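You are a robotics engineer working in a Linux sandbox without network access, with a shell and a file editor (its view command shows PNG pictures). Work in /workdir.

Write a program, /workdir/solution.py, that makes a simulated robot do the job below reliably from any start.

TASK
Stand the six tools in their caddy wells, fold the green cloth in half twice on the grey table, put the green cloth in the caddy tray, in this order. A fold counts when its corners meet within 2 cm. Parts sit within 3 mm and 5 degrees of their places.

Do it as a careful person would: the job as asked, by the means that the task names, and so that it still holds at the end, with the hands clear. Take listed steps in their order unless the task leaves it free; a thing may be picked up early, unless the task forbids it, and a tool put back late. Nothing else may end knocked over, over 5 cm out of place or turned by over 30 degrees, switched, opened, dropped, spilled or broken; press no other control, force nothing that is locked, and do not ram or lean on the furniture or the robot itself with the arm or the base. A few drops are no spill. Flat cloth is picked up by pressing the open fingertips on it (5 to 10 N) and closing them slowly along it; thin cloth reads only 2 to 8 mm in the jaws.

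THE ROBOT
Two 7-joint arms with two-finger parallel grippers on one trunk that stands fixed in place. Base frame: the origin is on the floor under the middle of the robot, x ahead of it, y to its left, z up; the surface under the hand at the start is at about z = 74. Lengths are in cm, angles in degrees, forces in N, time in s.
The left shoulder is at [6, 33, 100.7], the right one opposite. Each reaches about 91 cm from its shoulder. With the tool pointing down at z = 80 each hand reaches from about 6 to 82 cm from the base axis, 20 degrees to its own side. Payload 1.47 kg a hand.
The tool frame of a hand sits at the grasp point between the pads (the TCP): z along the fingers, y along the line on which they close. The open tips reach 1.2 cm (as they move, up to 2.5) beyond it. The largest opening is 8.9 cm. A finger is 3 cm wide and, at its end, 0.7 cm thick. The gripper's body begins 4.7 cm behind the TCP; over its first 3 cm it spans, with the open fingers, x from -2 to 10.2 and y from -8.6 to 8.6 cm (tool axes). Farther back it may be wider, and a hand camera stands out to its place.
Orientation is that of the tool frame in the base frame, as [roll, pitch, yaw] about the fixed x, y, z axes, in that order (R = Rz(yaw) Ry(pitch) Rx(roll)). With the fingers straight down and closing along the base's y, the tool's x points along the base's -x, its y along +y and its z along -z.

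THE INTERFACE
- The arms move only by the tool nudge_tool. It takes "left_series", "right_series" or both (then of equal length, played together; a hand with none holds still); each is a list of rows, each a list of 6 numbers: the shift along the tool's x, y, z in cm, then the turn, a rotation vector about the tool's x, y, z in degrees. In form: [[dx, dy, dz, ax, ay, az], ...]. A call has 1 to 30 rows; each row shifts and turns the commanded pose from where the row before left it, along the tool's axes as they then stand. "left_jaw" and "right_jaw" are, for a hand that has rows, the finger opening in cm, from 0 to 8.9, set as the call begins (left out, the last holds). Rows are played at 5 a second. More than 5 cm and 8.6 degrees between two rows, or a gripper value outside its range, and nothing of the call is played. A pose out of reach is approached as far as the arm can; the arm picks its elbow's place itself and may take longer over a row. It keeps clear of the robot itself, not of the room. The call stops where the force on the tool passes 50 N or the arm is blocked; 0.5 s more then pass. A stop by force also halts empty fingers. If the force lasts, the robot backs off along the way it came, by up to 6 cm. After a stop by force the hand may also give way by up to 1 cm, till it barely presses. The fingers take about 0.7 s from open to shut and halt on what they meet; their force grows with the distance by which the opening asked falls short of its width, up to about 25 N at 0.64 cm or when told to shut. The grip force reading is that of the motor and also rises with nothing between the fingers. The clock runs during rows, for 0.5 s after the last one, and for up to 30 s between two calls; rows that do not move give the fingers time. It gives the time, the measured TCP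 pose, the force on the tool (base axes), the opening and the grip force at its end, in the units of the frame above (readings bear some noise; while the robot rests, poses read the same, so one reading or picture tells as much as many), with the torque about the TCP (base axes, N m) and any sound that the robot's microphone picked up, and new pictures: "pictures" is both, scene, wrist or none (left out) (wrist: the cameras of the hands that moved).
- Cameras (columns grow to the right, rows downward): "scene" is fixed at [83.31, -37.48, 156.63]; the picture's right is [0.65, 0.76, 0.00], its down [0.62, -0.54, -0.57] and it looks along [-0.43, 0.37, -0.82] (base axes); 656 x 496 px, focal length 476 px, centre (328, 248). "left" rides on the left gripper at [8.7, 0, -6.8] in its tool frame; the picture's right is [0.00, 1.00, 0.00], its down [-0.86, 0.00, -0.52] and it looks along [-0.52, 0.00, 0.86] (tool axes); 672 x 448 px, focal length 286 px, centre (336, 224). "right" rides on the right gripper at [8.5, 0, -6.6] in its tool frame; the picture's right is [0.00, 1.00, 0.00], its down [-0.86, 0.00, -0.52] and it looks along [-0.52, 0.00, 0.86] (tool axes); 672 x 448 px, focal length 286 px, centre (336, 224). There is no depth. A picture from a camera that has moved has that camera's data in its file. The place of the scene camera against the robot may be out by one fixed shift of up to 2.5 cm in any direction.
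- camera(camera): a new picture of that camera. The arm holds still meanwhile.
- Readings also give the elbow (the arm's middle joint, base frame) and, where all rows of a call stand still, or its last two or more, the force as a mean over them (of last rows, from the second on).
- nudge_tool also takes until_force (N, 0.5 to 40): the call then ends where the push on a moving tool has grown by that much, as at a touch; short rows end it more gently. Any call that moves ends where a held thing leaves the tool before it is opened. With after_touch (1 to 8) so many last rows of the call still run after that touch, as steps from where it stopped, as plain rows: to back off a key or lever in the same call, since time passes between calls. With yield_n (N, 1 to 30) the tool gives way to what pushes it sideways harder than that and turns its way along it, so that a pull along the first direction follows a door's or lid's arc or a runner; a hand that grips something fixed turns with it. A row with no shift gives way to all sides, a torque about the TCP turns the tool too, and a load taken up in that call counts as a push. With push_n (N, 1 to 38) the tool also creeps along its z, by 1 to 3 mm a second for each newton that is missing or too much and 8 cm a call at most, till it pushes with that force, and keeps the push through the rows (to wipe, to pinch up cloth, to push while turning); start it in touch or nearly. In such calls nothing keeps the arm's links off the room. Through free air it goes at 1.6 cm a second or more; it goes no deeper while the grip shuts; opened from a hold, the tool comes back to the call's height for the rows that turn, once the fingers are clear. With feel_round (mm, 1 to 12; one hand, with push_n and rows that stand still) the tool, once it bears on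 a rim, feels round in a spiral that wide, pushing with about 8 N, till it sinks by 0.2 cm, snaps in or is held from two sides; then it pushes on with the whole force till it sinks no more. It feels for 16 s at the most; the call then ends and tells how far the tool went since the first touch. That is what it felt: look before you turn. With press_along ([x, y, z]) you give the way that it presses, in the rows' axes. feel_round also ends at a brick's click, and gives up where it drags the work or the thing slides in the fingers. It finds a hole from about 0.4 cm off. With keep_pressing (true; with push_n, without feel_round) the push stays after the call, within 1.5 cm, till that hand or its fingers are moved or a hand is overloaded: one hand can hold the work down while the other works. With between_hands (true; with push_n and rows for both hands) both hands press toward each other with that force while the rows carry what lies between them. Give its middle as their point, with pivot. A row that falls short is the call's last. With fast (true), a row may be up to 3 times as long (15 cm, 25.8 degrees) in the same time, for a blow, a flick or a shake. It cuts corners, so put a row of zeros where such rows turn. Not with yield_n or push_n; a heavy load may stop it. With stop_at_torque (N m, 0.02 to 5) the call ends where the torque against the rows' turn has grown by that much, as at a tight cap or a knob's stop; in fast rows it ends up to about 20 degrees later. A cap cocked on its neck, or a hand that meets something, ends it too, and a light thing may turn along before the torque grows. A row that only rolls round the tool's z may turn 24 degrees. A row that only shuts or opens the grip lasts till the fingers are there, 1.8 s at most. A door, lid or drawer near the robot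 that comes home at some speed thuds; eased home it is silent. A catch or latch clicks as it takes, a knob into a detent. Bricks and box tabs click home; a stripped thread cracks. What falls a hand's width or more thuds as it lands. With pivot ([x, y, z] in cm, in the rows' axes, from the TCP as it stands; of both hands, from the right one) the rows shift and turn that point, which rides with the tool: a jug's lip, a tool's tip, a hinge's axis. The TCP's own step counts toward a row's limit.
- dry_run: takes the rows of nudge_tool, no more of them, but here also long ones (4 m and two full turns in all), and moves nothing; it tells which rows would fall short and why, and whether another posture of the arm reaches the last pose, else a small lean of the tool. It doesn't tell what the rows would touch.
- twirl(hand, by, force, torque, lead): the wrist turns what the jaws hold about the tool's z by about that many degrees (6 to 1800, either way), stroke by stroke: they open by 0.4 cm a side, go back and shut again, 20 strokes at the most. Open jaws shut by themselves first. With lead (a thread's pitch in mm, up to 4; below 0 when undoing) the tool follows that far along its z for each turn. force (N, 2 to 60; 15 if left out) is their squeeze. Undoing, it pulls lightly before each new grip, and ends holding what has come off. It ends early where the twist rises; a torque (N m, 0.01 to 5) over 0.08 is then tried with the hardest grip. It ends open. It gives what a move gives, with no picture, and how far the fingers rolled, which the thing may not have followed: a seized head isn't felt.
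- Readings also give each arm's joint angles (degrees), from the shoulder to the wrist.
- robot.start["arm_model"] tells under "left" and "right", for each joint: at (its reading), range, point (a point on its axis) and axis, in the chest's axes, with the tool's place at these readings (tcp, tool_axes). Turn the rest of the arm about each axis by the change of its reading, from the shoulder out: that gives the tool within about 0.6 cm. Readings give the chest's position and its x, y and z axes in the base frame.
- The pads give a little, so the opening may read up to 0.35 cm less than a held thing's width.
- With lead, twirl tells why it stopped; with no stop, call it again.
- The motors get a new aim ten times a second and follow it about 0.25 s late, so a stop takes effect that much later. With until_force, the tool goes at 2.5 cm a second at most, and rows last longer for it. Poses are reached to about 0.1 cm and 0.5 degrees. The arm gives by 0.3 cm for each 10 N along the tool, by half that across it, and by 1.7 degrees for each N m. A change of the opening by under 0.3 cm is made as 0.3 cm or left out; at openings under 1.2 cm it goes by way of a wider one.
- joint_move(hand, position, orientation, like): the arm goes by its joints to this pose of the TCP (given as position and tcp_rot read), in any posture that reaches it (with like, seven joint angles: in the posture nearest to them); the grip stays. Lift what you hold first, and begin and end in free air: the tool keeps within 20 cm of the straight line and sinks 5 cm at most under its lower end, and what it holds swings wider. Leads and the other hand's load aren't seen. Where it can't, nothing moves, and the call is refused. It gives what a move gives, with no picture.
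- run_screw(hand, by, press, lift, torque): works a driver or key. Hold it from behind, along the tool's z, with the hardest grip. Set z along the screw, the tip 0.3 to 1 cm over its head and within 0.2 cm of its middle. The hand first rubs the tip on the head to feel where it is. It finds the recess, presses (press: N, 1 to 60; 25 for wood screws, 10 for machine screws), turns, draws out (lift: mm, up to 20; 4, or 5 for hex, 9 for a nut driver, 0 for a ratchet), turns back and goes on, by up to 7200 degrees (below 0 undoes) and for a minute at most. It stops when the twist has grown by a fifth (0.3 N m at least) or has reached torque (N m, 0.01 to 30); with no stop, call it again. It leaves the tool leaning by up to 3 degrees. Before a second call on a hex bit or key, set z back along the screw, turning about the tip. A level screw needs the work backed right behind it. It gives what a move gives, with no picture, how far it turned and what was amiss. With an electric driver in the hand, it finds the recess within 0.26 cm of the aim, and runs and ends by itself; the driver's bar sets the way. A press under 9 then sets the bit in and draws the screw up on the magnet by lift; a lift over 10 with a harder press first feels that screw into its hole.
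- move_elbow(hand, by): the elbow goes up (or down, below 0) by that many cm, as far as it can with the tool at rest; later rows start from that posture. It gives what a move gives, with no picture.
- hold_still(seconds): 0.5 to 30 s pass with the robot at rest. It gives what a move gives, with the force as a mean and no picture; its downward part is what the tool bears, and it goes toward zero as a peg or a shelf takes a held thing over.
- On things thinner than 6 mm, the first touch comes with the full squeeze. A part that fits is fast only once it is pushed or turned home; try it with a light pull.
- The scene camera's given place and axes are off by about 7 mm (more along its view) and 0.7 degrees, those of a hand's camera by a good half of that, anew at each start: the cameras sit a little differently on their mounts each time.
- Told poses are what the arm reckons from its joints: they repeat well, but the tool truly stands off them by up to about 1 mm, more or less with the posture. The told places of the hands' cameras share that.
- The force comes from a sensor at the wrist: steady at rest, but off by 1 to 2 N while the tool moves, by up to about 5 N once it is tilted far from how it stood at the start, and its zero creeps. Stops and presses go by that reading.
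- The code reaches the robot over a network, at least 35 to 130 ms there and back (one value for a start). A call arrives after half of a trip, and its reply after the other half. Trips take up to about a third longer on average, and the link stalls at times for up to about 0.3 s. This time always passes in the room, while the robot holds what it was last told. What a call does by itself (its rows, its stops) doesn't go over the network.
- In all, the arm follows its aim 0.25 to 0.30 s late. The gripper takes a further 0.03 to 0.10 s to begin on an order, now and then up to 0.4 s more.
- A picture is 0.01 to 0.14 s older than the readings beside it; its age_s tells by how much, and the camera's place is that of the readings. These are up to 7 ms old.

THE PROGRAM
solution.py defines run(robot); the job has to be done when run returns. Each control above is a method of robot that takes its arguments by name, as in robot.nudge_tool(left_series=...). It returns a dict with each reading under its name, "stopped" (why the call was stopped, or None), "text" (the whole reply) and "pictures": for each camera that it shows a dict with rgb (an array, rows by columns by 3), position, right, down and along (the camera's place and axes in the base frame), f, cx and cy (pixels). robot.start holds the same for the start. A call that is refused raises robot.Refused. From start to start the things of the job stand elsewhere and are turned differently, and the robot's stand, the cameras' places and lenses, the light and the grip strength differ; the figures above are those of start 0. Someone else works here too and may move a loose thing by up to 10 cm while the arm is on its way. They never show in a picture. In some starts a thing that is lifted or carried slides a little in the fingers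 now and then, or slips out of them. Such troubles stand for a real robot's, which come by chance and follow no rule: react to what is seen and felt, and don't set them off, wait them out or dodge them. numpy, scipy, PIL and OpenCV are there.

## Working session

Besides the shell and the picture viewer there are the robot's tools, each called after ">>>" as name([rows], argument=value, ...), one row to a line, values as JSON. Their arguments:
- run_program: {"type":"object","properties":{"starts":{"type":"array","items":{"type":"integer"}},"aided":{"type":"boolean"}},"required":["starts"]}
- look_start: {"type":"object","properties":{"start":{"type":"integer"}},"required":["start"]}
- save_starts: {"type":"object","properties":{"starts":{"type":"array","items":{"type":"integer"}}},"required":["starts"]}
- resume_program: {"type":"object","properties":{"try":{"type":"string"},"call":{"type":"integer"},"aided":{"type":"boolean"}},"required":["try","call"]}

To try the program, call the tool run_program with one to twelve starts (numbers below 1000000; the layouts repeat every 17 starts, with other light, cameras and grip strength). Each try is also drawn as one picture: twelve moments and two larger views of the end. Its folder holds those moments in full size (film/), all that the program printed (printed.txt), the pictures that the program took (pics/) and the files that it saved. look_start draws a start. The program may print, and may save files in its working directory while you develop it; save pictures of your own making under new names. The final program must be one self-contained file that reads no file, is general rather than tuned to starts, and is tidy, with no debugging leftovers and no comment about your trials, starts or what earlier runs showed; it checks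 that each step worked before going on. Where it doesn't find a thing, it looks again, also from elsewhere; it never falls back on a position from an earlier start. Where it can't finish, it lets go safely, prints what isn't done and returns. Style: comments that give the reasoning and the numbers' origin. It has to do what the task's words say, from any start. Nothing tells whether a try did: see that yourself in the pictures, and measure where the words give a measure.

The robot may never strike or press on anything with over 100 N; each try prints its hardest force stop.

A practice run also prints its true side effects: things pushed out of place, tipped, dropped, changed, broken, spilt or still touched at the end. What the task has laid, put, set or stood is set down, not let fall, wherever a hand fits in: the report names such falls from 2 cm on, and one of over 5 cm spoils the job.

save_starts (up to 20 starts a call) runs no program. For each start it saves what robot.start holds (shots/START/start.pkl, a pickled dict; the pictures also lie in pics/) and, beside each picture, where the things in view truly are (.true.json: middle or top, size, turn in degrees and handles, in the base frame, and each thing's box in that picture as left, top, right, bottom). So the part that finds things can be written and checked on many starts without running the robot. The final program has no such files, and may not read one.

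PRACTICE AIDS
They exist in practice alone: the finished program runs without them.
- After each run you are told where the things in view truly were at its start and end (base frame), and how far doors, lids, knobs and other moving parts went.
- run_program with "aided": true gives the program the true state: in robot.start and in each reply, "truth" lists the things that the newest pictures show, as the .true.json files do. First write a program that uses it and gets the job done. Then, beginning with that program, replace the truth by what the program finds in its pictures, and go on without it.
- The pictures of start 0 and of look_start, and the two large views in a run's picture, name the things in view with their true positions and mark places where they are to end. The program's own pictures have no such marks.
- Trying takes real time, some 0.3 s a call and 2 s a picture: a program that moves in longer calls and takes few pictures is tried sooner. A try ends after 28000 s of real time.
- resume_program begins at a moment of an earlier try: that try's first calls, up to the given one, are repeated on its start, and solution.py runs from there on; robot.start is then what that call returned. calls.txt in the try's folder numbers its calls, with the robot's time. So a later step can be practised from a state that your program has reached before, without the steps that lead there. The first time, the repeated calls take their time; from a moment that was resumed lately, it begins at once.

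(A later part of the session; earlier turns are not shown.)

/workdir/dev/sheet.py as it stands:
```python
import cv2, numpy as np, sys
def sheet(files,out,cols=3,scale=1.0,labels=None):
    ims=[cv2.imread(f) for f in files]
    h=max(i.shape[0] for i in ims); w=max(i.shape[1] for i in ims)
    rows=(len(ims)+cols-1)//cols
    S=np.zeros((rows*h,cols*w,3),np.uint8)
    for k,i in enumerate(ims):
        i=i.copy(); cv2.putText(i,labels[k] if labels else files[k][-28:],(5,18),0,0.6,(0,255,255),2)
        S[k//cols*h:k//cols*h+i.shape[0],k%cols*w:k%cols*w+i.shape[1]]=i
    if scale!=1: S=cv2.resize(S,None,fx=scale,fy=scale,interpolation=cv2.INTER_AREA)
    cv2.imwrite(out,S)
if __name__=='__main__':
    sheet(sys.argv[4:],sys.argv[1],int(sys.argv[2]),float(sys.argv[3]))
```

```bash
cd /workdir; ls runs/003_start0 runs/003_start0/pics; cut -c1-700 runs/003_start0/printed.txt | head -60; head -20 runs/003_start0/calls.txt | cut -c1-200
```

```text
runs/003_start0:
calls.txt
film
film.png
pics
printed.txt
r001.pkl
r002.pkl
r003.pkl
r004.pkl
r005.pkl
r006.pkl
r007.pkl
r024.pkl
solution.py

runs/003_start0/pics:
000_left.json
000_left.png
000_right.json
000_right.png
000_scene.json
000_scene.png
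004_left.json
004_left.png
004_scene.json
004_scene.png
005_left.json
005_left.png
006_left.json
006_left.png
007_left.json
007_left.png
008_left.json
008_left.png
010_left.json
010_left.png
011_left.json
011_left.png
033_right.json
033_right.png
033_scene.json
033_scene.png
/workdir/runs/003_start0 ['.link', 'solution.py', 'printed.txt', 'pics']
['Refused', '__class__', '__delattr__', '__dict__', '__dir__', '__doc__', '__eq__', '__firstlineno__', '__format__', '__ge__', '__getattr__', '__getattribute__', '__getstate__', '__gt__', '__hash__', '__init__', '__init_subclass__', '__le__', '__lt__', '__module__', '__ne__', '__new__', '__reduce__', '__reduce_ex__', '__repr__', '__setattr__', '__sizeof__', '__static_attributes__', '__str__', '__subclasshook__', '__weakref__', '_answer', '_n', 'start']
<class 'list'> [{'name': 'putty pot', 'centre': [41.5, 10.2, 76.9], 'size': [5.0, 5.0, 5.0], 'yaw': -91.0, 'tilt': 0, 'foot_top_z': [74.4, 79.4]}, {'name': 'lens fluid bottle', 'centre': [42.1, 17.2, 77.4], 'size': [1.6, 1.6, 6.1], 'yaw': -91.0, 'tilt': 0, 'foot_top_z': [74.4, 80.5]}, {'name': 'air blower', 'centre': [32.6, 14.3, 79.8], 'size': [4.0, 4.0, 10.8], 'yaw': -91.0, 'tilt': 0, 'foot_top_z': [74.4, 85.2]}, {'name': 'red lens brush', 'centre': [32.2, 20.8, 78.8], 'size': [2.0, 2.0, 8.9], 'yaw': -91.0, 'tilt': 0, 'foot_top_z': [74.4, 83.3]}, {'name': 'screen spray', 'centre': [33.0, 7.6, 79.5], 'size': [3.0, 3.0, 10.2], 'yaw': -91.0, 'tilt': 0, 'foot_top_z': [74.4, 84.6]}, {'name': 's
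{'stopped': None, 'text': 'left hand would fall short: row 1 (row 1: the arm would meet the other arm; short by 30.4 cm and 0.0 degrees; no clear posture reaches the last pose from here)', 'left hand would fall short': 'row 1 (row 1: the arm would meet the other arm; short by 30.4 cm and 0.0 degrees; no clear posture reaches the last pose from here)', 'truth': [{'name': 'putty pot', 'centre': [41.5, 10.2, 76.9], 'size': [5.0, 5.0, 5.0], 'yaw': -91.0, 'tilt': 0, 'foot_top_z': [74.4, 79.4]}, {'name': 'lens fluid bottle', 'centre': [42.1, 17.2, 77.4], 'size': [1.6, 1.6, 6.1], 'yaw': -91.0, 'tilt': 0, 'foot_top_z': [74.4, 80.5]}, {'name': 'air blower', 'centre': [32.6, 14.3, 79.8], 'size': [4.0,
{'stopped': None, 'text': "left hand would fall short: row 1 (row 1: the arm would meet the robot's body; short by 0.0 cm and 7.0 degrees; another posture of the arm reaches the last pose)", 'left hand would fall short': "row 1 (row 1: the arm would meet the robot's body; short by 0.0 cm and 7.0 degrees; another posture of the arm reaches the last pose)", 'truth': [{'name': 'putty pot', 'centre': [41.5, 10.2, 76.9], 'size': [5.0, 5.0, 5.0], 'yaw': -91.0, 'tilt': 0, 'foot_top_z': [74.4, 79.4]}, {'name': 'lens fluid bottle', 'centre': [42.1, 17.2, 77.4], 'size': [1.6, 1.6, 6.1], 'yaw': -91.0, 'tilt': 0, 'foot_top_z': [74.4, 80.5]}, {'name': 'air blower', 'centre': [32.6, 14.3, 79.8], 'size': [
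{'stopped': None, 'text': 'every row is in reach', 'every row is in reach': '', 'truth': [{'name': 'putty pot', 'centre': [41.5, 10.2, 76.9], 'size': [5.0, 5.0, 5.0], 'yaw': -91.0, 'tilt': 0, 'foot_top_z': [74.4, 79.4]}, {'name': 'lens fluid bottle', 'centre': [42.1, 17.2, 77.4], 'size': [1.6, 1.6, 6.1], 'yaw': -91.0, 'tilt': 0, 'foot_top_z': [74.4, 80.5]}, {'name': 'air blower', 'centre': [32.6, 14.3, 79.8], 'size': [4.0, 4.0, 10.8], 'yaw': -91.0, 'tilt': 0, 'foot_top_z': [74.4, 85.2]}, {'name': 'red lens brush', 'centre': [32.2, 20.8, 78.8], 'size': [2.0, 2.0, 8.9], 'yaw': -91.0, 'tilt': 0, 'foot_top_z': [74.4, 83.3]}, {'name': 'screen spray', 'centre': [33.0, 7.6, 79.5], 'size': [3.0, 3.0
1 nudge_tool wall 2.4 t 1.8 None ('l', [52.46, 14.51, 90.16], [-180.0, -0.1, -179.9], 'F', [-0.1, -0.1, 0.4], 'gap', 8.87, 0.1)
time_s: 1.8
left_position: [52.46, 14.51, 90.16]
left_tcp_rot: [-180.0, -0.1, -179.9]
left_force: [-0.1, -0.1, 0.4]
left_ft_torque: [0.01, -0.02, 0.01]
left_finger_gap: 8.87
left_grip_force: 0.1
left_joint angles: [36.8, 10.2, -15.9, 116.1, 3.4, 54.2, -160.7]
left_elbow: [15.0, 28.09, 128.61]
right_position: [44.12, -23.83, 98.15]
right_tcp_rot: [180.0, 0.0, -179.9]
right_force: [0.0, -0.2, 0.0]
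right_ft_torque: [0.03, -0.01, 0.0]
right_finger_gap: 8.87
right_grip_force: 0.1
right_joint angles: [88.4, -38.7, -61.4, 128.2, -34.5, 75.7, -137.1]
right_elbow: [10.09, -49.49, 125.09]
left joints allow a turn about the tool's z of: [10.0, -360.0]
chest position: [0.01, -0.0, 100.7]
chest axes: [[1.0, 0.0, 0.0], [0.0, 1.0, 0.0], [0.0, 0.0, 1.0]]
dict_keys(['stopped', 'text', 'time_s', 'left_position', 'left_tcp_rot', 'left_force', 'left_ft_torque', 'left_finger_gap', 'left_grip_force', 'left_joint angles', 'left_elbow', 'right_position', 'right_tcp_rot', 'right_force', 'right_ft_torque', 'right_finger_gap', 'right_grip_force', 'right_joint angles', 'right_elbow', "left joints allow a turn about the tool's z of", 'chest position', 'chest axes', 'truth', 'pictures'])
2 nudge_tool wall 1.6 t 3.1 None ('l', [52.36, 14.54, 81.83], [-180.0, -0.1, -179.9], 'F', [-0.1, 0.3, 0.1], 'gap', 8.87, 0.1)
3 nudge_tool wall 1.7 t 4.4 None ('l', [52.34, 14.52, 81.92], [-180.0, -0.1, -179.9], 'F', [0.1, 0.2, -0.1], 'gap', 6.0, 0.0)
4 nudge_tool wall 1.6 t 5.6 None ('l', [52.34, 14.52, 81.91], [-180.0, -0.1, 179.9], 'F', [0.0, 0.0, -0.1], 'gap', 4.0, 0.0)
5 nudge_tool wall 2.1 t 6.9 None ('l', [52.34, 14.52, 81.91], [-180.0, -0.1, 179.9], 'F', [0.0, 0.2, 0.1], 'gap', 2.01, 0.0)
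6 nudge_tool wall 2.8 t 8.2 None ('l', [52.34, 14.52, 81.91], [-180.0, -0.1, 179.9], 'F', [0.1, 0.1, 0.0], 'gap', 0.0, 20.3)
7 camera wall 0.7 t None None
dict_keys(['stopped', 'text', 'taken', 'truth', 'pictures']) taken
8 nudge_tool wall 1.2 t 9.8 None ('l', [52.3, 14.47, 94.89], [-179.9, 0.3, 179.9], 'F', [0.2, -0.1, -0.3], 'gap', 8.87, 0.0)
9 nudge_tool wall 2.1 t 12.1 None ('r', [57.93, -39.95, 79.07], [179.9, -0.2, -179.9], 'F', [0.3, -0.2, -0.1], 'gap', 8.87, 0.2)
10 nudge_tool wall 3.9 t 15.8 stopped in row 15 (right hand): the force on the tool changed by as much as was asked; the commanded pose now lies on the row's line, as far along as the tool got ('r', [57.95, -40.03, 75.23], [180.0, 0.0, -179.9], 'F', [0.1, -0.2, 0.3], 'gap', 8.87, 0.7)
11 nudge_tool wall 1.1 t 16.9 None ('r', [57.95, -40.03, 75.23], [180.0, 0.0, -179.9], 'F', [0.1, 0.1, 0.2], 'gap', 8.87, 0.1)
12 nudge_tool wall 1.2 t 18.3 None ('r', [57.99, -39.94, 78.97], [-179.9, 0.2, -180.0], 'F', [0.1, -0.2, -0.1], 'gap', 5.97, 0.1)
13 nudge_tool wall 2.7 t 21.2 stopped in row 12 (right hand): the force on the tool changed by as much as was asked; the commanded pose now lies on the row's line, as far along as the tool got ('r', [58.02, -39.99, 76.11], [-180.0, 0.1, -180.0], 'F', [-0.1, -0.3, 0.5], 'gap', 5.97, 0.0)
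14 nudge_tool wall 0.8 t 22.3 None ('r', [58.03, -39.98, 76.11], [-180.0, 0.1, -180.0], 'F', [-0.3, -0.3, 0.4], 'gap', 5.97, 0.1)
15 nudge_tool wall 1.2 t 23.7 None ('r', [58.01, -39.97, 79.0], [-180.0, 0.1, -180.0], 'F', [0.2, -0.1, -0.1], 'gap', 3.96, 0.1)
16 nudge_tool wall 2.6 t 26.6 stopped in row 11 (right hand): the force on the tool changed by as much as was asked; the commanded pose now lies on the row's line, as far along as the tool got ('r', [58.01, -40.01, 76.41], [-180.0, 0.1, -180.0], 'F', [-0.1, -0.6, 0.3], 'gap', 3.96, 0.0)
17 nudge_tool wall 0.7 t 27.6 None ('r', [58.01, -40.01, 76.41], [-180.0, 0.1, -180.0], 'F', [0.1, -0.2, 0.2], 'gap', 3.96, 0.1)
18 nudge_tool wall 0.7 t 28.5 None ('r', [57.91, -40.02, 78.95], [-179.8, -0.4, 179.8], 'F', [0.1, -0.5, -0.1], 'gap', 1.96, 0.2)
19 nudge_tool wall 2.1 t 31.2 stopped in row 10 (right hand): the force on the tool changed by as much as was asked; the commanded pose now lies on the row's line, as far along as the tool got ('r', [58.04, -39.97, 76.53], [179.8, -0.1, 179.9], 'F', [0.2, -0.2, 0.2], 'gap', 1.96, 0.2)
20 nudge_tool wall 1.6 t 32.2 None ('r', [58.05, -39.96, 76.53], [179.7, -0.1, 179.9], 'F', [-0.1, -0.1, 0.0], 'gap', 1.96, 0.0)
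21 nudge_tool wall 1.3 t 33.7 None ('r', [57.94, -39.99, 78.97], [-179.9, 0.2, 179.9], 'F', [0.1, -0.2, -0.1], 'gap', 0.0, 19.7)
22 nudge_tool wall 2.6 t 36.4 stopped in row 11 (right hand): the force on the tool changed by as much as was asked; the commanded pose now lies on the row's line, as far along as the tool got ('r', [57.97, -40.03, 76.44], [180.0, 0.2, 179.9], 'F', [-0.3, -0.2, 0.6], 'gap', 0.0, 20.6)
23 nudge_tool wall 1.8 t 37.5 None ('r', [57.97, -40.03, 76.44], [180.0, 0.2, 179.9], 'F', [-0.1, -0.2, 0.2], 'gap', 0.0, 20.2)
24 nudge_tool wall 2.6 t 39.0 None ('r', [58.09, -40.04, 89.97], [-179.9, -0.1, -179.8], 'F', [-0.1, -0.5, -0.1], 'gap', 8.84, 0.1)
1 0.1 s dry_run
2 0.2 s dry_run
3 0.3 s dry_run
4 1.8 s nudge_tool
5 3.1 s nudge_tool
6 4.4 s nudge_tool
7 5.6 s nudge_tool
8 6.9 s nudge_tool
9 8.2 s nudge_tool
10 8.3 s camera
11 9.8 s nudge_tool
12 12.1 s nudge_tool
13 15.8 s nudge_tool
14 16.9 s nudge_tool
15 18.3 s nudge_tool
16 21.2 s nudge_tool
17 22.3 s nudge_tool
18 23.7 s nudge_tool
19 26.6 s nudge_tool
20 27.6 s nudge_tool
```

```bash
cd /workdir; python3 dev/sheet.py viz/a.png 2 1.4 runs/003_start0/pics/{004,005,007,010}_left.png; grep -n "fall short" runs/003_start0/printed.txt | cut -c1-50
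```

```text
4:{'stopped': None, 'text': 'left hand would fall 
5:{'stopped': None, 'text': "left hand would fall 
```

View /workdir/viz/a.png

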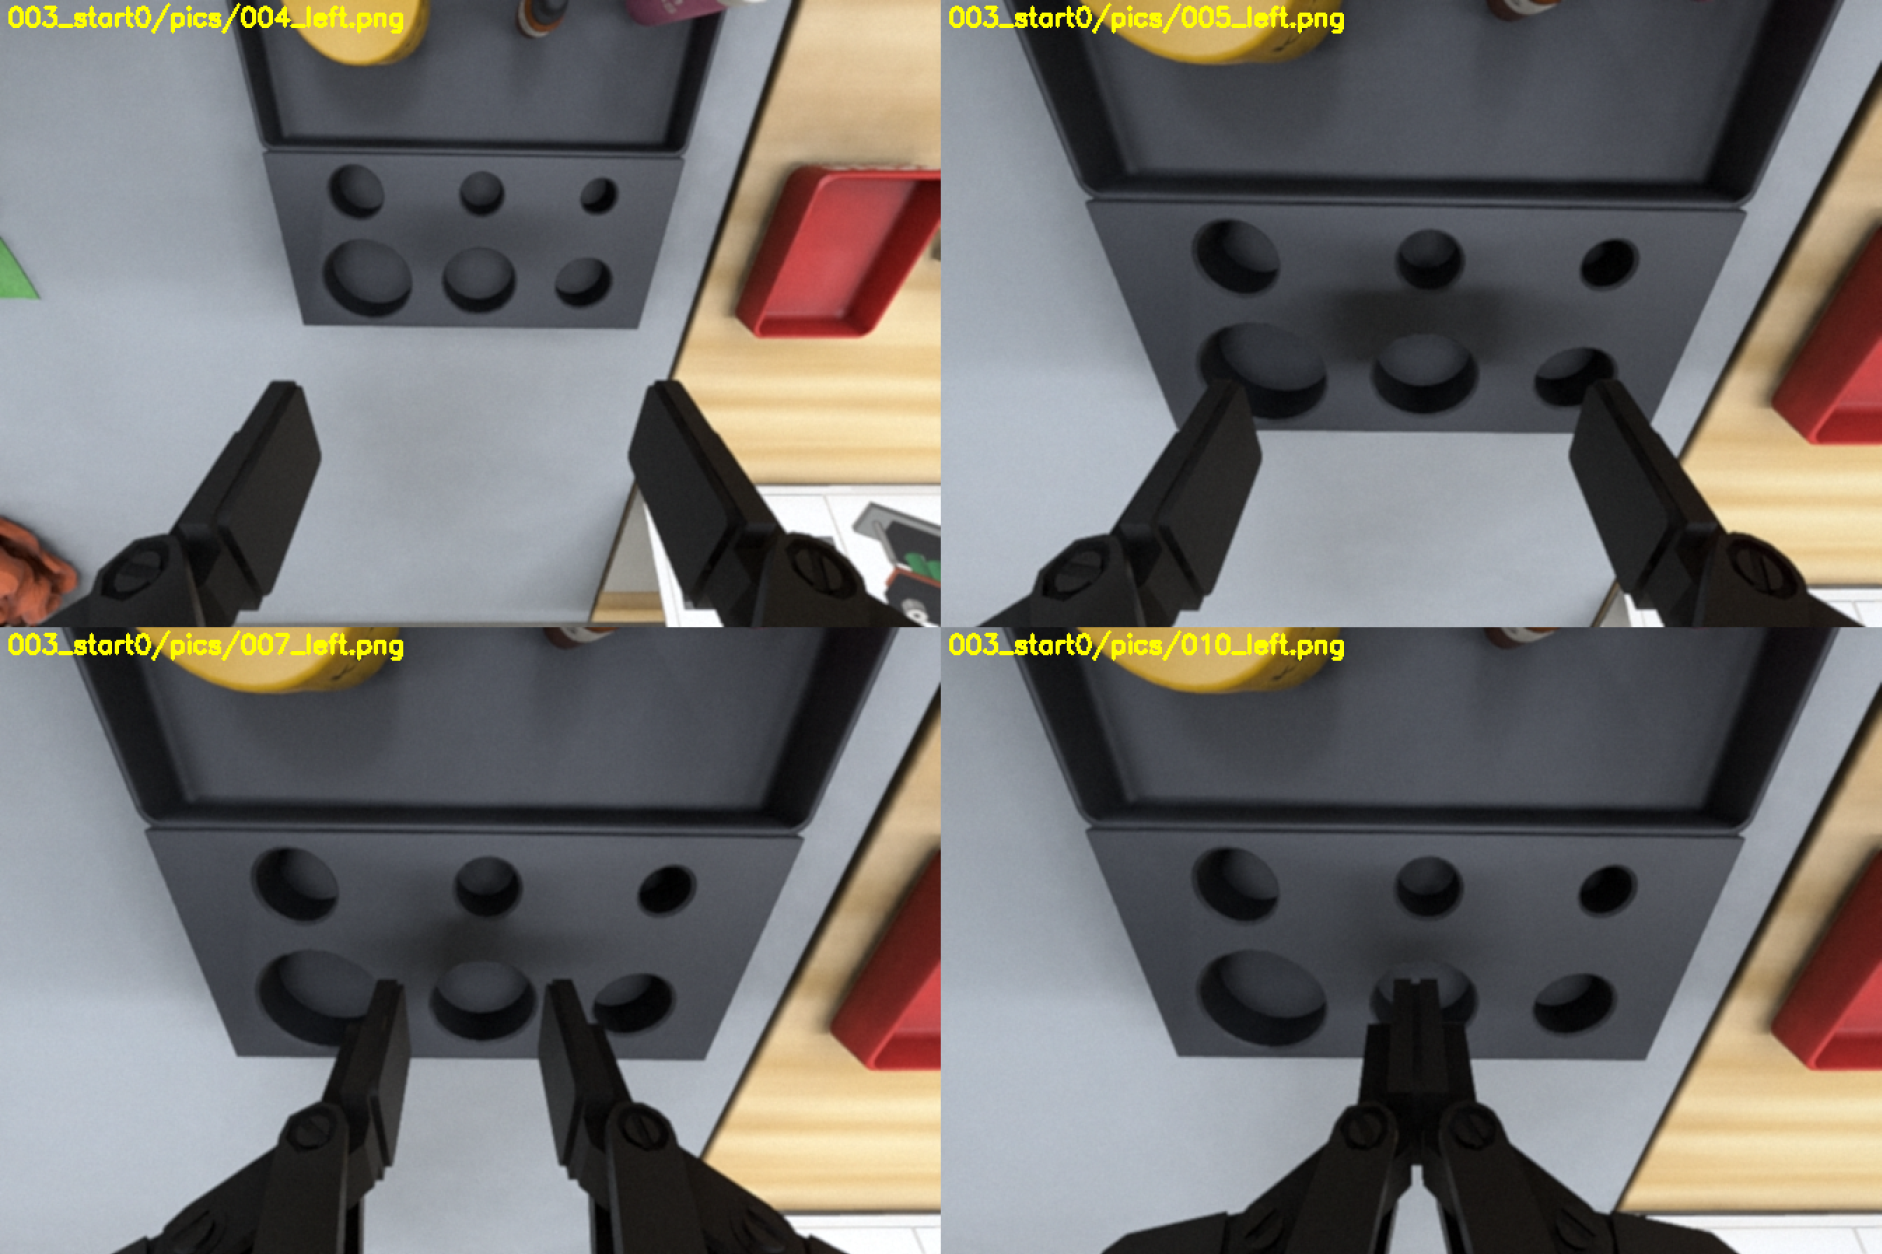

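```bash
cd /workdir; cat > dev/base0.py <<'E'
import numpy as np, cv2, time, pickle
from scipy.spatial.transform import Rotation as Rot, Slerp
np.set_printoptions(precision=2, suppress=True)

def down(yaw=0.0, tilt=0.0, lean_dir=None):
    """tilt: the fingers point toward heading lean_dir by that much"""
    R = Rot.from_euler('z', yaw, degrees=True).as_matrix() @ np.diag([-1.0, 1.0, -1.0])
    if tilt:
        a = np.radians(lean_dir)
        R = Rot.from_rotvec(np.radians(tilt) * np.array([np.sin(a), -np.cos(a), 0])).as_matrix() @ R
    return R

class Rig:
    def __init__(s, robot):
        s.robot = robot; s.last = robot.start; s.n = 0; s.tr = robot.start.get('truth', [])
        s.cmd = {h: (s.pos(h), s.rot(h)) for h in ('left', 'right')}
    def pos(s, h): return np.array(s.last[h + '_position'], float)
    def rot(s, h): return Rot.from_euler('xyz', s.last[h + '_tcp_rot'], degrees=True).as_matrix()
    def rows(s, h, way, counts):
        p, R = s.cmd[h]; out = []
        for (p1, R1), n in zip(way, counts):
            p1 = np.array(p1, float); R1 = R if R1 is None else R1
            rv = Rot.from_matrix(R.T @ R1).as_rotvec() / n
            d = (p1 - p) / n
            for k in range(n):
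                out.append([float(v) for v in np.r_[R.T @ d, np.degrees(rv)]])
                R = R @ Rot.from_rotvec(rv).as_matrix()
            p = p1
        return out, (p, R)
    def counts(s, h, way, step, turn):
        p, R = s.cmd[h]; out = []
        for p1, R1 in way:
            p1 = np.array(p1, float); R1 = R if R1 is None else R1
            a = np.degrees(Rot.from_matrix(R.T @ R1).magnitude())
            out.append(max(1, int(np.ceil(max(np.linalg.norm(p1 - p) / step, a / turn)))))
            p, R = p1, R1
        return out
    def go(s, step=4.0, turn=8.0, pictures=None, jaw=None, **kw):
        ways = {h: kw.pop(h) for h in ('left', 'right') if h in kw}
        c = np.max([s.counts(h, w, step, turn) for h, w in ways.items()], axis=0)
        rows = {}
        for h, w in ways.items():
            rows[h], s.cmd[h] = s.rows(h, w, c)
        N = int(c.sum())
        for i in range(0, N, 30):
            a = {h + '_series': r[i:i + 30] for h, r in rows.items()}
            if jaw is not None:
                for h in rows: a[h + '_jaw'] = jaw[h] if isinstance(jaw, dict) else jaw
            if pictures and i + 30 >= N: a['pictures'] = pictures
            s.call('nudge_tool', **a, **kw)
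            if s.last['stopped']: break
        for h in ways:
            if s.last['stopped'] or 'push_n' in kw or np.linalg.norm(s.cmd[h][0] - s.pos(h)) > 1:
                s.cmd[h] = (s.pos(h), s.rot(h))
        return s.last
    def still(s, hands, n=1, jaw=None, **kw):
        a = {}
        for h in hands.split():
            a[h + '_series'] = [[0] * 6] * n
            if jaw is not None: a[h + '_jaw'] = jaw
        r = s.call('nudge_tool', **a, **kw)
        for h in hands.split():
            if s.last['stopped'] or 'push_n' in kw: s.cmd[h] = (s.pos(h), s.cmd[h][1])
        return r
    def call(s, name, **a):
        t = time.time()
        r = getattr(s.robot, name)(**a)
        s.n += 1
        if 'left_position' in r: s.last = r
        if 'truth' in r: s.tr = r['truth']
        hs = [h for h in ('left', 'right') if h + '_series' in a or a.get('hand') == h]
        print(s.n, name[:5], 'w%.1f' % (time.time() - t), 't', r.get('time_s'), (r.get('stopped') or '')[:70],
              *[' '.join(str(v) for v in (h[0], r.get(h + '_position'), r.get(h + '_tcp_rot'), 'F', r.get(h + '_force'), 'gap', r.get(h + '_finger_gap'), r.get(h+'_grip_force'))) for h in hs])
        known = ('left_', 'right_', 'chest', 'time_s', 'left joints', 'right joints')
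        for l in r['text'].split('\n'):
            if not l.startswith(known) and l != 'taken': print('      >', l[:300])
        if r.get('pictures'):
            pickle.dump(r, open('r%03d.pkl' % s.n, 'wb'))
            c = s.truth('green cloth')
            if c: print('    cloth', c.get('own_corners'), c.get('lies_open'), c.get('top_z'))
        return r
    def truth(s, name):
        for t in s.tr:
            if t['name'] == name: return t
    def pinch(s, h, xy, R, opening=4.0, force=6, steps=(0,), above=79):
        s.go(**{h: [([xy[0], xy[1], above], R)]}, jaw=opening)
        s.go(**{h: [([xy[0], xy[1], 74.5], R)]}, step=0.5, until_force=3)
        s.still(h, 3, push_n=force)
        for j in steps: s.still(h, 2, jaw=j, push_n=force)
E
cat > dev/p2.py <<'E'
def run(robot):
    g = Rig(robot)
    C = np.array(g.truth('green cloth')['own_corners'])
    c = C[2, :2] + np.array([1.5, 2.0])
    g.go(right=[([c[0], c[1], 86], down(-40))], jaw=4, pictures='both')
    g.pinch('right', c, down(-40), steps=(0,))
    g.still('right', 1, pictures='both')
    g.go(right=[([c[0], c[1], 84], None)], step=2, pictures='both')
    g.go(right=[([c[0], c[1], 100], None)], step=3, pictures='both')
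    g.go(right=[([45, -30, 122], down(0))], step=3, pictures='both')
    g.go(left=[([40, 10, 105], down(90, 45, -90))], pictures='both')
    g.go(right=[([45, -30, 114], down(0)), ([45, -62, 82], down(0)), ([45, -70, 79], down(0))], step=3, pictures='both')
    g.still('right', 2, jaw=5)
    g.go(right=[([50, -50, 108], down(0))], jaw=8.9, pictures='both')
E
cat dev/base0.py dev/p2.py > solution.py
```

```text
(no output)
```

>>> run_program(starts=[0], aided=true)

```text
start 0: the program ran to its end; ended at 31 s after 13 calls; force stops 0; side effects: none; picture: runs/004_start0/film.png
truly, at the start (base frame, cm): putty pot middle [41.5, 10.2, 76.9], turned -91.0 degrees; lens fluid bottle middle [42.1, 17.2, 77.4], turned -91.0 degrees; air blower middle [32.6, 14.3, 79.8], turned -91.0 degrees; red lens brush middle [32.2, 20.8, 78.8], turned -91.0 degrees; screen spray middle [33.0, 7.6, 79.5], turned -91.0 degrees; swab tube middle [41.2, 22.5, 78.5], turned -91.0 degrees; green cloth middle [52.0, -23.1, 75.6], its own corners [[56.9, -13.6, 74.1], [49.6, -18.9, 74.1], [45.6, -36.6, 74.1], [61.5, -19.9, 74.1]], 27% lying open; grey table top [63.5, -37.2, 74.0], turned -90.0 degrees; caddy tray top [37.4, 14.8, 74.4], turned -91.0 degrees; cleaning caddy middle [42.4, 14.7, 75.2], turned -91.0 degrees; thumb nut middle [51.3, 44.2, 83.6], turned -90.0 degrees; scrap tray middle [53.5, 35.5, 75.2], turned -90.0 degrees; battery cell middle [51.3, 47.1, 78.1], turned -90.0 degrees; contact lid middle [51.3, 50.5, 82.2], turned -90.0 degrees; cell frame middle [51.3, 50.5, 81.0], turned -90.0 degrees; scorched cell middle [51.3, 49.4, 78.1], turned -90.0 degrees
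truly, at the end (base frame, cm): putty pot middle [41.5, 10.2, 76.9], turned -91.0 degrees; lens fluid bottle middle [42.1, 17.2, 77.4], turned -91.0 degrees; air blower middle [32.6, 14.3, 79.8], turned -91.0 degrees; red lens brush middle [32.2, 20.8, 78.8], turned -91.0 degrees; screen spray middle [33.0, 7.6, 79.5], turned -91.0 degrees; swab tube middle [41.2, 22.5, 78.5], turned -91.0 degrees; green cloth middle [45.7, -48.6, 74.7], its own corners [[49.5, -27.2, 74.2], [39.6, -42.9, 76.5], [45.1, -70.6, 74.5], [46.5, -50.0, 74.1]], 50% lying open; grey table top [63.5, -37.2, 74.0], turned -90.0 degrees; caddy tray top [37.4, 14.8, 74.4], turned -91.0 degrees; cleaning caddy middle [42.4, 14.7, 75.2], turned -91.0 degrees; scrap tray middle [53.5, 35.5, 75.2], turned -90.0 degrees; thumb nut middle [51.3, 44.2, 83.6], turned -90.0 degrees
9.9, 0.0, 140.0] F [-0.3, -0.3, -0.1] gap 4.05 0.1
    cloth [[56.9, -13.6, 74.1], [49.6, -18.9, 74.1], [45.6, -36.6, 74.1], [61.5, -19.9, 74.1]] 0.27 79.2
2 nudge w1.0 t 3.1  r [47.05, -34.61, 78.94] [-179.9, 0.0, 140.0] F [0.0, 0.0, -0.1] gap 4.05 0.0
3 nudge w3.3 t 5.1 stopped in row 7 (right hand): the force on the tool changed by as muc r [47.13, -34.67, 76.58] [-179.9, 0.1, 140.0] F [0.4, -0.2, 1.1] gap 4.05 0.0
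      > stopped in row 7 (right hand): the force on the tool changed by as much as was asked; the commanded pose now lies on the row's line, as far along as the tool got
4 nudge w3.4 t 6.4  r [47.17, -34.62, 76.52] [-180.0, 0.2, 140.0] F [-0.3, -1.4, 7.2] gap 4.08 0.7
5 nudge w19.1 t 12.2  r [47.14, -34.62, 76.63] [179.9, -0.1, 140.2] F [-1.1, -0.1, 5.9] gap 0.24 10.6
6 nudge w5.2 t 13.1  r [47.14, -34.62, 76.63] [179.9, -0.1, 140.2] F [-1.1, -0.2, 5.8] gap 0.24 10.1
    cloth [[56.9, -13.6, 74.1], [49.6, -18.9, 74.1], [47.7, -35.5, 74.1], [61.5, -19.9, 74.1]] 0.26 79.1
7 nudge w6.7 t 14.6  r [46.96, -34.66, 83.78] [179.9, -0.1, 140.1] F [0.2, -0.2, -0.3] gap 0.24 10.4
    cloth [[56.9, -13.6, 74.1], [49.6, -18.9, 74.1], [47.6, -35.4, 81.2], [61.5, -19.9, 74.1]] 0.26 82.8
8 nudge w9.0 t 16.5  r [47.02, -34.63, 99.79] [179.8, -0.2, 140.1] F [0.1, -0.2, -0.5] gap 0.24 10.5
    cloth [[55.4, -24.5, 74.1], [47.2, -26.6, 74.1], [47.7, -35.4, 97.2], [54.4, -40.5, 74.1]] 0.16 98.8
9 nudge w9.3 t 18.8  r [44.94, -30.08, 121.73] [179.8, 0.0, 179.9] F [0.0, -0.5, -0.5] gap 0.24 10.5
    cloth [[48.8, -25.4, 79.3], [39.1, -32.0, 92.4], [46.0, -30.3, 119.2], [47.5, -35.5, 93.9]] 0.1 120.7
10 nudge w11.5 t 22.1  l [39.97, 10.09, 104.97] [179.8, -45.1, -89.9] F [0.0, 0.7, 0.0] gap 8.87 0.1
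    cloth [[49.3, -25.5, 79.3], [40.6, -30.0, 92.2], [46.0, -30.3, 119.1], [48.3, -36.5, 94.1]] 0.1 120.7
11 nudge w23.3 t 27.0  r [44.87, -66.97, 79.76] [179.5, 0.2, -179.9] F [0.2, -0.3, -0.1] gap 0.24 10.2
      > right hand out of reach, approached as far as the arm can: row 21 (row 21: joint 7 at its end (1 is at the shoulder); short by 0.4 cm and 0.0 degrees)
    cloth [[49.5, -27.2, 74.2], [39.7, -42.9, 76.5], [46.0, -67.2, 77.2], [46.5, -50.0, 74.1]] 0.48 78.7
12 nudge w3.3 t 28.5  r [44.86, -66.96, 79.72] [179.7, 0.0, -179.9] F [0.1, -0.2, -0.1] gap 5.03 0.0
13 nudge w3.3 t 31.0  r [50.18, -49.85, 107.86] [-179.9, -0.2, 180.0] F [0.0, -0.3, -0.3] gap 8.87 0.1
    cloth [[49.5, -27.2, 74.2], [39.6, -42.9, 76.5], [45.1, -70.6, 74.5], [46.5, -50.0, 74.1]] 0.5 78.6
```

View /workdir/runs/004_start0/film.png

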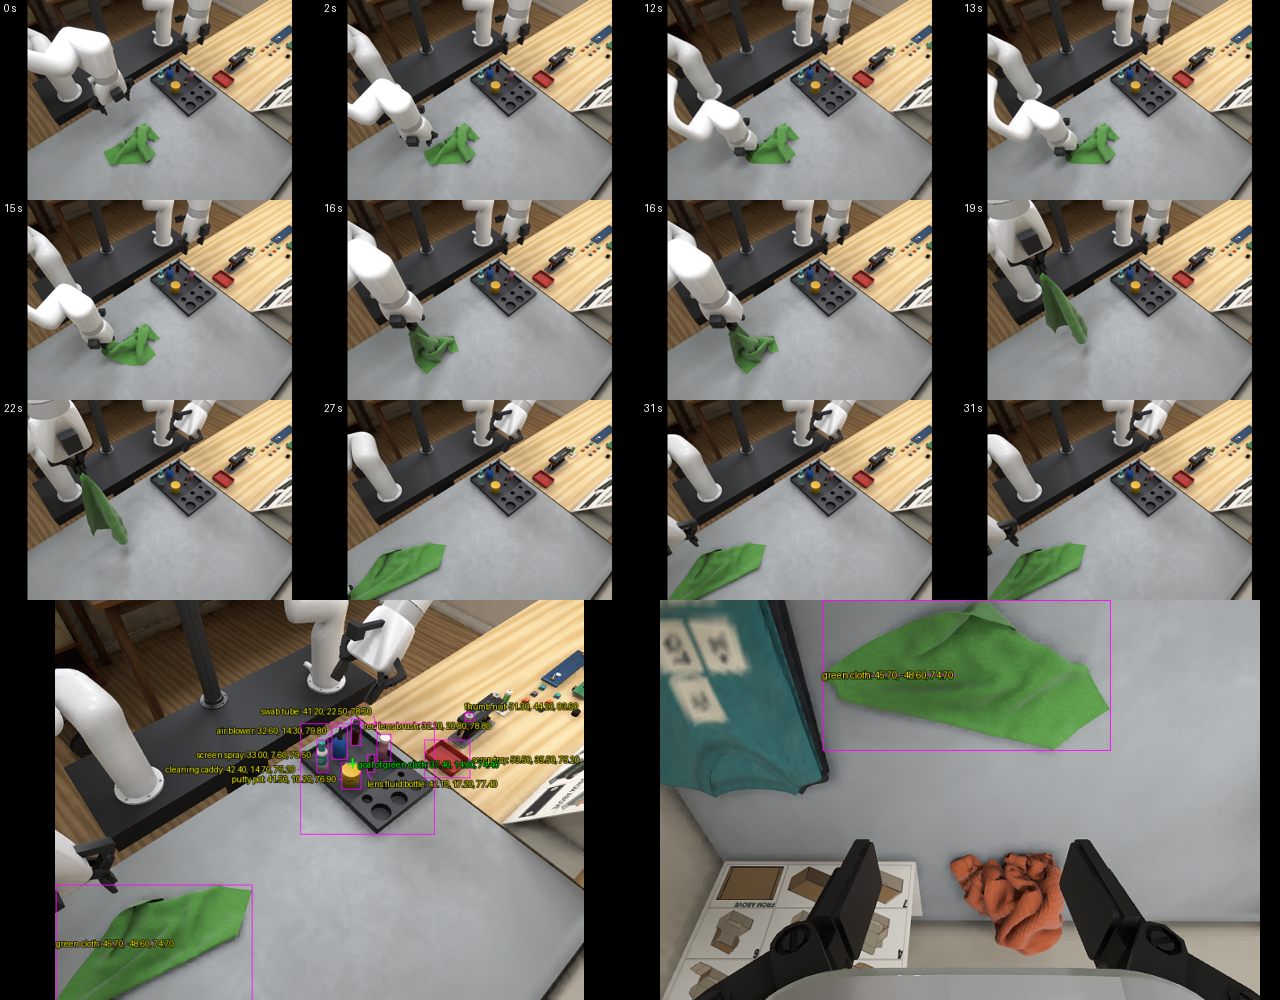

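```bash
cd /workdir; ls runs/004_start0/pics | grep png; python3 dev/sheet.py viz/a.png 3 0.9 runs/004_start0/pics/{001,006,007,008,009}_right.png runs/004_start0/pics/010_left.png runs/004_start0/pics/{011,013}_right.png runs/004_start0/pics/013_scene.png
```

```text
000_left.png
000_right.png
000_scene.png
001_right.png
001_scene.png
007_right.png
007_scene.png
008_right.png
008_scene.png
009_right.png
009_scene.png
010_right.png
010_scene.png
011_left.png
011_scene.png
012_right.png
012_scene.png
014_right.png
014_scene.png[ WARN:0@0.013] global loadsave.cpp:275 findDecoder imread_('runs/004_start0/pics/006_right.png'): can't open/read file: check file path/integrity
[ WARN:0@0.034] global loadsave.cpp:275 findDecoder imread_('runs/004_start0/pics/010_left.png'): can't open/read file: check file path/integrity
[ WARN:0@0.034] global loadsave.cpp:275 findDecoder imread_('runs/004_start0/pics/011_right.png'): can't open/read file: check file path/integrity
[ WARN:0@0.034] global loadsave.cpp:275 findDecoder imread_('runs/004_start0/pics/013_right.png'): can't open/read file: check file path/integrity
[ WARN:0@0.034] global loadsave.cpp:275 findDecoder imread_('runs/004_start0/pics/013_scene.png'): can't open/read file: check file path/integrity
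Traceback (most recent call last):
  File "/workdir/dev/sheet.py", line 13, in <module>
    sheet(sys.argv[4:],sys.argv[1],int(sys.argv[2]),float(sys.argv[3]))
    ~~~~~^^^^^^^^^^^^^^^^^^^^^^^^^^^^^^^^^^^^^^^^^^^^^^^^^^^^^^^^^^^^^^
  File "/workdir/dev/sheet.py", line 4, in sheet
    h=max(i.shape[0] for i in ims); w=max(i.shape[1] for i in ims)
  File "/workdir/dev/sheet.py", line 4, in <genexpr>
    h=max(i.shape[0] for i in ims); w=max(i.shape[1] for i in ims)
          ^^^^^^^
AttributeError: 'NoneType' object has no attribute 'shape'
```

View /workdir/viz/a.png

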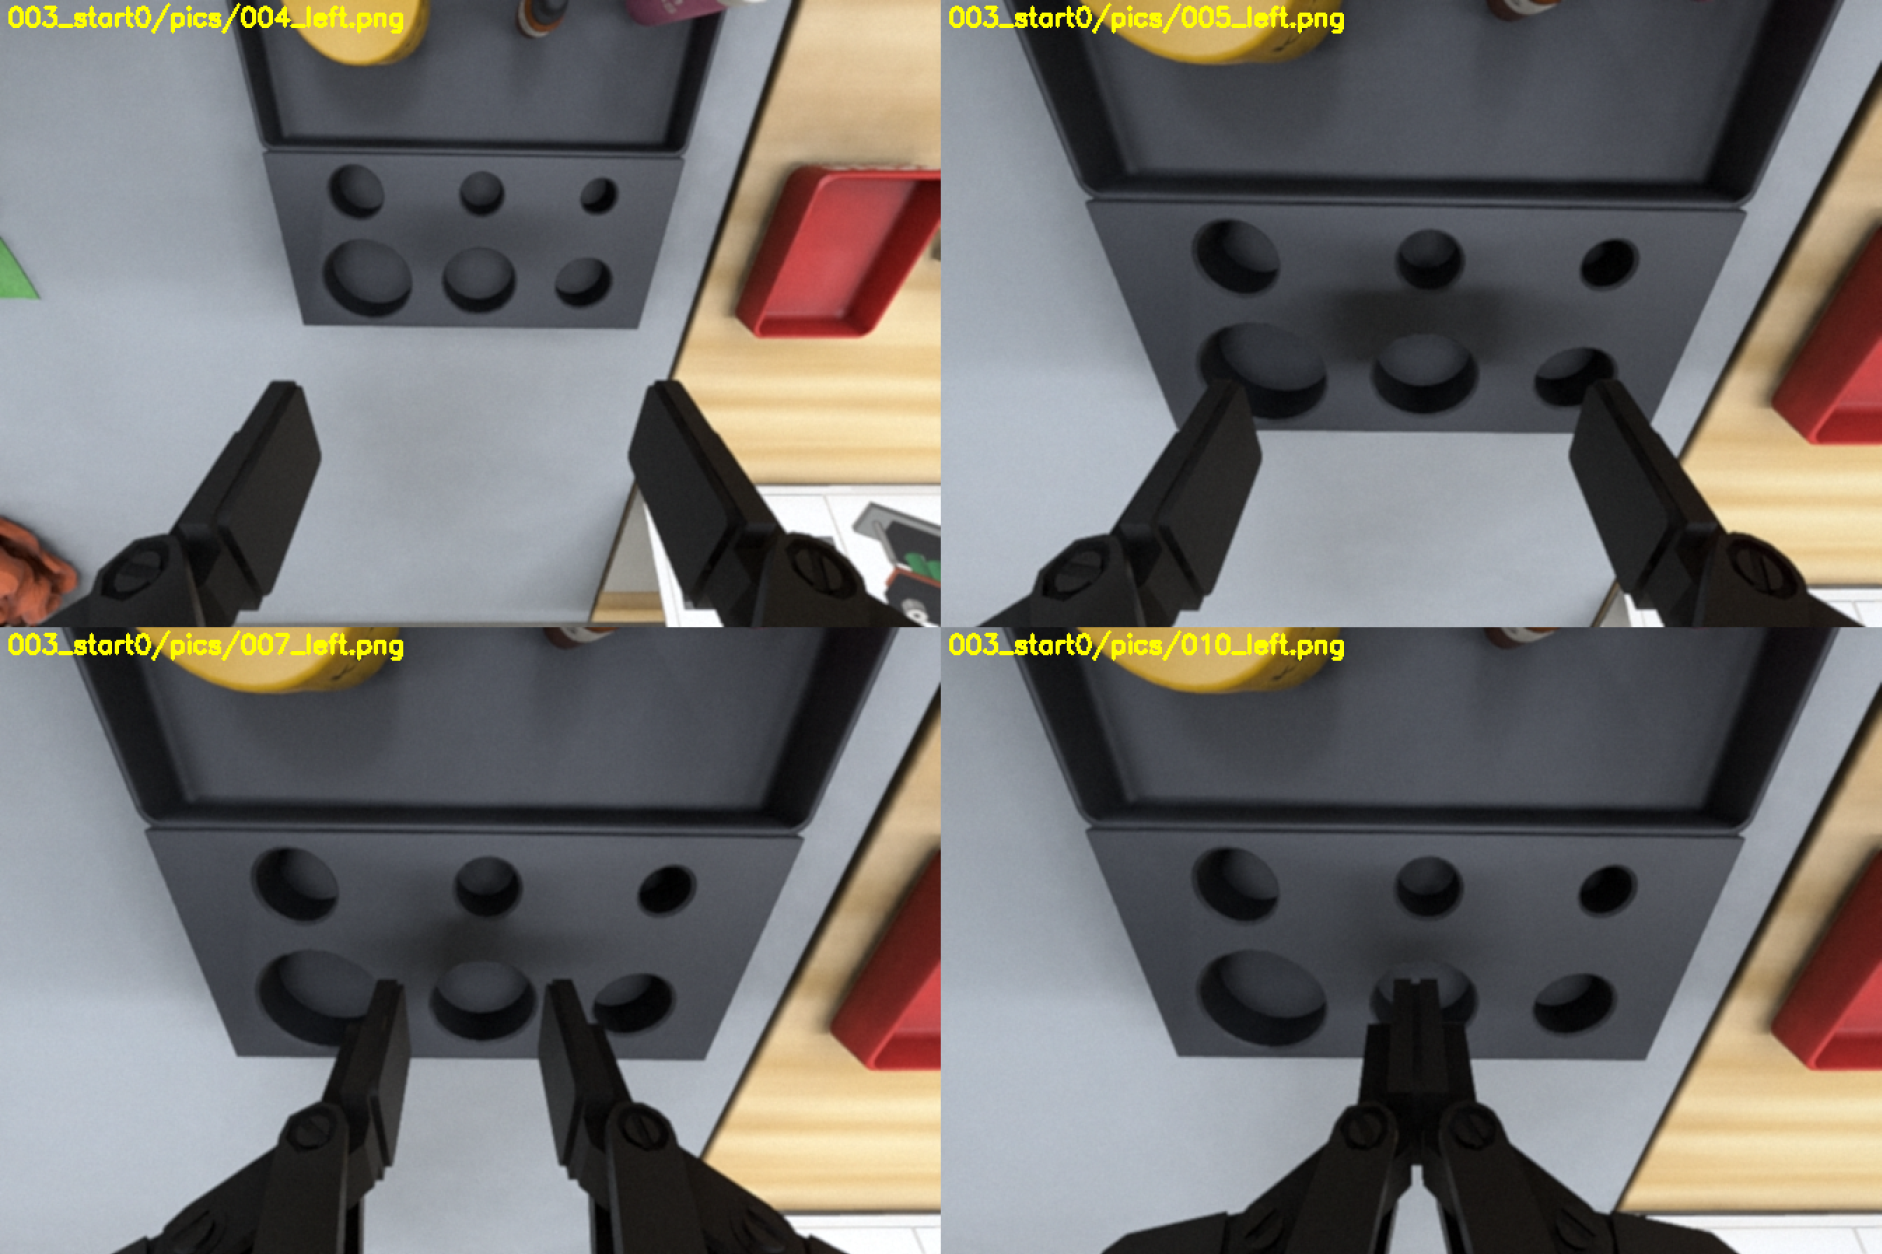

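```bash
cd /workdir; python3 dev/sheet.py viz/a.png 3 0.8 runs/004_start0/pics/{001,007,008,009,010}_right.png runs/004_start0/pics/011_left.png
```

```text
(no output)
```

View /workdir/viz/a.png

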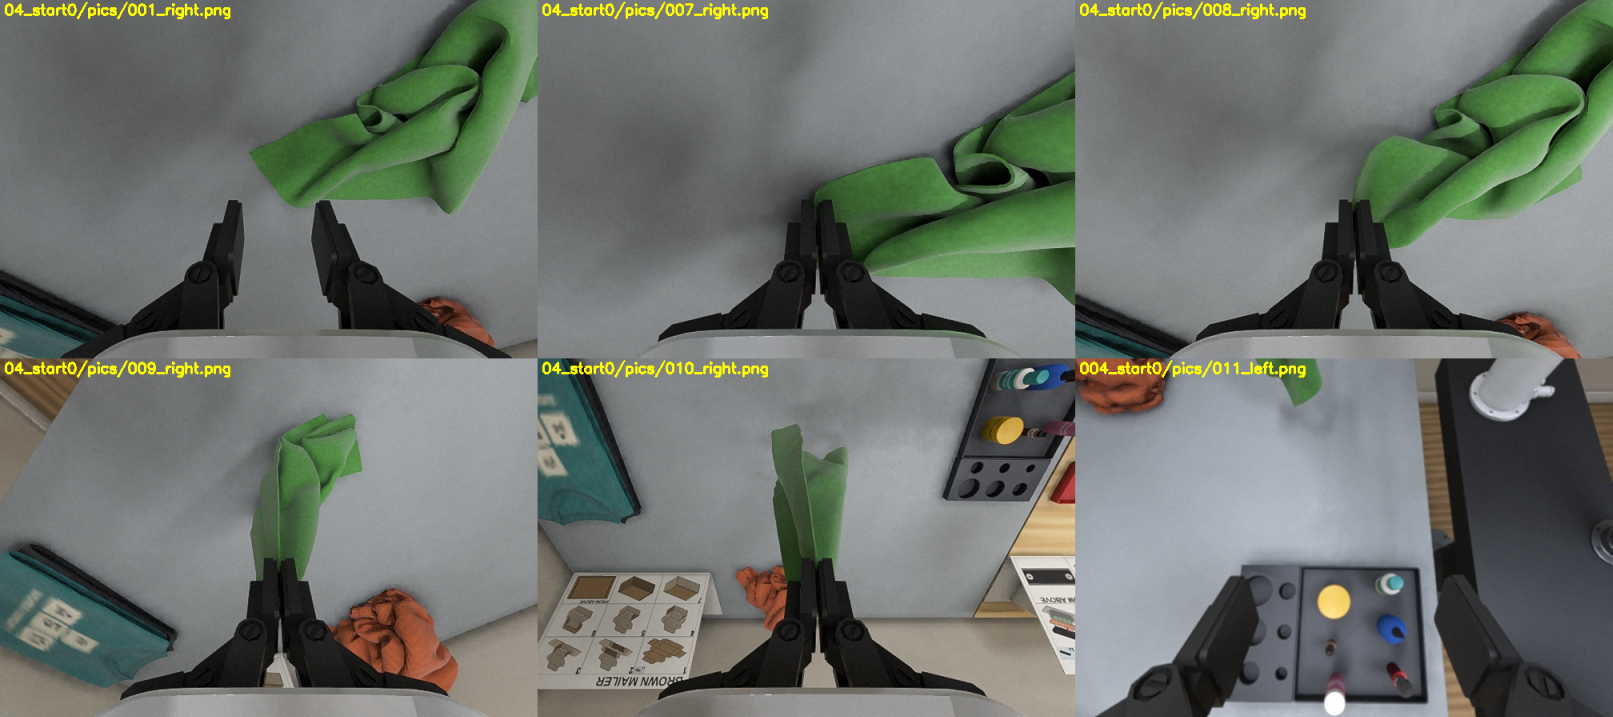

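```bash
cd /workdir; cat > dev/t_col.py <<'E'
import pickle, numpy as np, cv2, json
def proj(p,X):
    d=X-p['position']; z=d@p['along']
    return np.stack([p['cx']+p['f']*(d@p['right'])/z, p['cy']+p['f']*(d@p['down'])/z],-1)
def ortho(p,x0,x1,y0,y1,res,z):
    xs=np.arange(x1,x0,-res); ys=np.arange(y1,y0,-res)
    X=np.stack(np.broadcast_arrays(xs[:,None],ys[None,:],z),-1)
    uv=proj(p,X).astype(np.float32)
    return cv2.remap(p['rgb'],uv[...,0]-.5,uv[...,1]-.5,cv2.INTER_LINEAR)
if __name__=='__main__':
    out=[]
    for s in range(17):
        d=pickle.load(open(f'shots/{s}/start.pkl','rb'))
        p=d['pictures']['right']; im=p['rgb'].astype(float)
        tab=np.median(im[:260].reshape(-1,3),0)
        n=im/tab; sc=(n[...,1]-np.maximum(n[...,0],n[...,2]))/(n[...,1]+0.08)
        m=sc>0.15
        print(s,tab,np.median(n[m],0).round(2),np.percentile(sc[m],[2,10,50,90]).round(2),np.percentile(sc[~m],[90,99,99.8]).round(2))
        if s in (0,1,4,7,13,14):
            o=ortho(p,15,100,-100,30,0.2,74)
            for x in range(20,100,10): cv2.line(o,(0,int((100-x)*5)),(650,int((100-x)*5)),(255,255,0),1) if x in(20,70) else None
            for y in range(-80,30,20): cv2.line(o,(int((30-y)*5),0),(int((30-y)*5),425),(255,255,0),1)
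            out.append(o[...,::-1])
    cv2.imwrite('viz/a.png',np.vstack([np.hstack(out[:3]),np.hstack(out[3:])]))
E
python3 dev/t_col.py
```

```text
0 [123. 128. 127.] [0.65 1.02 0.53] [0.18 0.23 0.33 0.36] [-0.01  0.01  0.07]
1 [110. 109. 106.] [0.51 0.8  0.4 ] [0.17 0.21 0.34 0.37] [0.01 0.02 0.05]
2 [158. 150. 141.] [0.58 0.89 0.46] [0.18 0.23 0.33 0.36] [-0.    0.01  0.08]
3 [124. 134. 134.] [0.58 0.9  0.49] [0.17 0.22 0.33 0.36] [-0.02  0.    0.1 ]
4 [137. 140. 137.] [0.63 0.96 0.52] [0.18 0.23 0.32 0.36] [-0.01  0.    0.05]
5 [121. 122. 120.] [0.59 0.91 0.48] [0.17 0.23 0.33 0.37] [0.   0.04 0.09]
6 [141. 133. 110.] [0.7  1.03 0.55] [0.17 0.21 0.3  0.34] [-0.03  0.    0.11]
7 [163. 158. 136.] [0.6  0.93 0.49] [0.18 0.23 0.33 0.36] [-0.01  0.01  0.07]
8 [129. 125. 120.] [0.6  0.93 0.5 ] [0.18 0.22 0.32 0.36] [-0.    0.02  0.09]
9 [126. 125. 118.] [0.6  0.91 0.48] [0.17 0.22 0.33 0.37] [-0.01  0.02  0.08]
10 [119. 117. 106.] [0.5  0.78 0.38] [0.18 0.23 0.32 0.37] [0.   0.02 0.08]
11 [124. 125. 117.] [0.61 0.92 0.5 ] [0.17 0.23 0.33 0.36] [-0.01  0.02  0.1 ]
12 [ 95. 101.  95.] [0.65 1.03 0.53] [0.17 0.23 0.33 0.37] [-0.01  0.02  0.09]
13 [114. 119. 115.] [0.53 0.84 0.42] [0.19 0.27 0.35 0.37] [-0.01  0.03  0.08]
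14 [114. 113. 103.] [0.45 0.73 0.34] [0.19 0.23 0.34 0.37] [0.01 0.04 0.09]
15 [112. 114. 112.] [0.62 0.96 0.5 ] [0.18 0.23 0.34 0.37] [-0.01  0.    0.08]
16 [131. 127. 115.] [0.63 0.97 0.51] [0.18 0.22 0.32 0.36] [-0.01  0.01  0.07]
```

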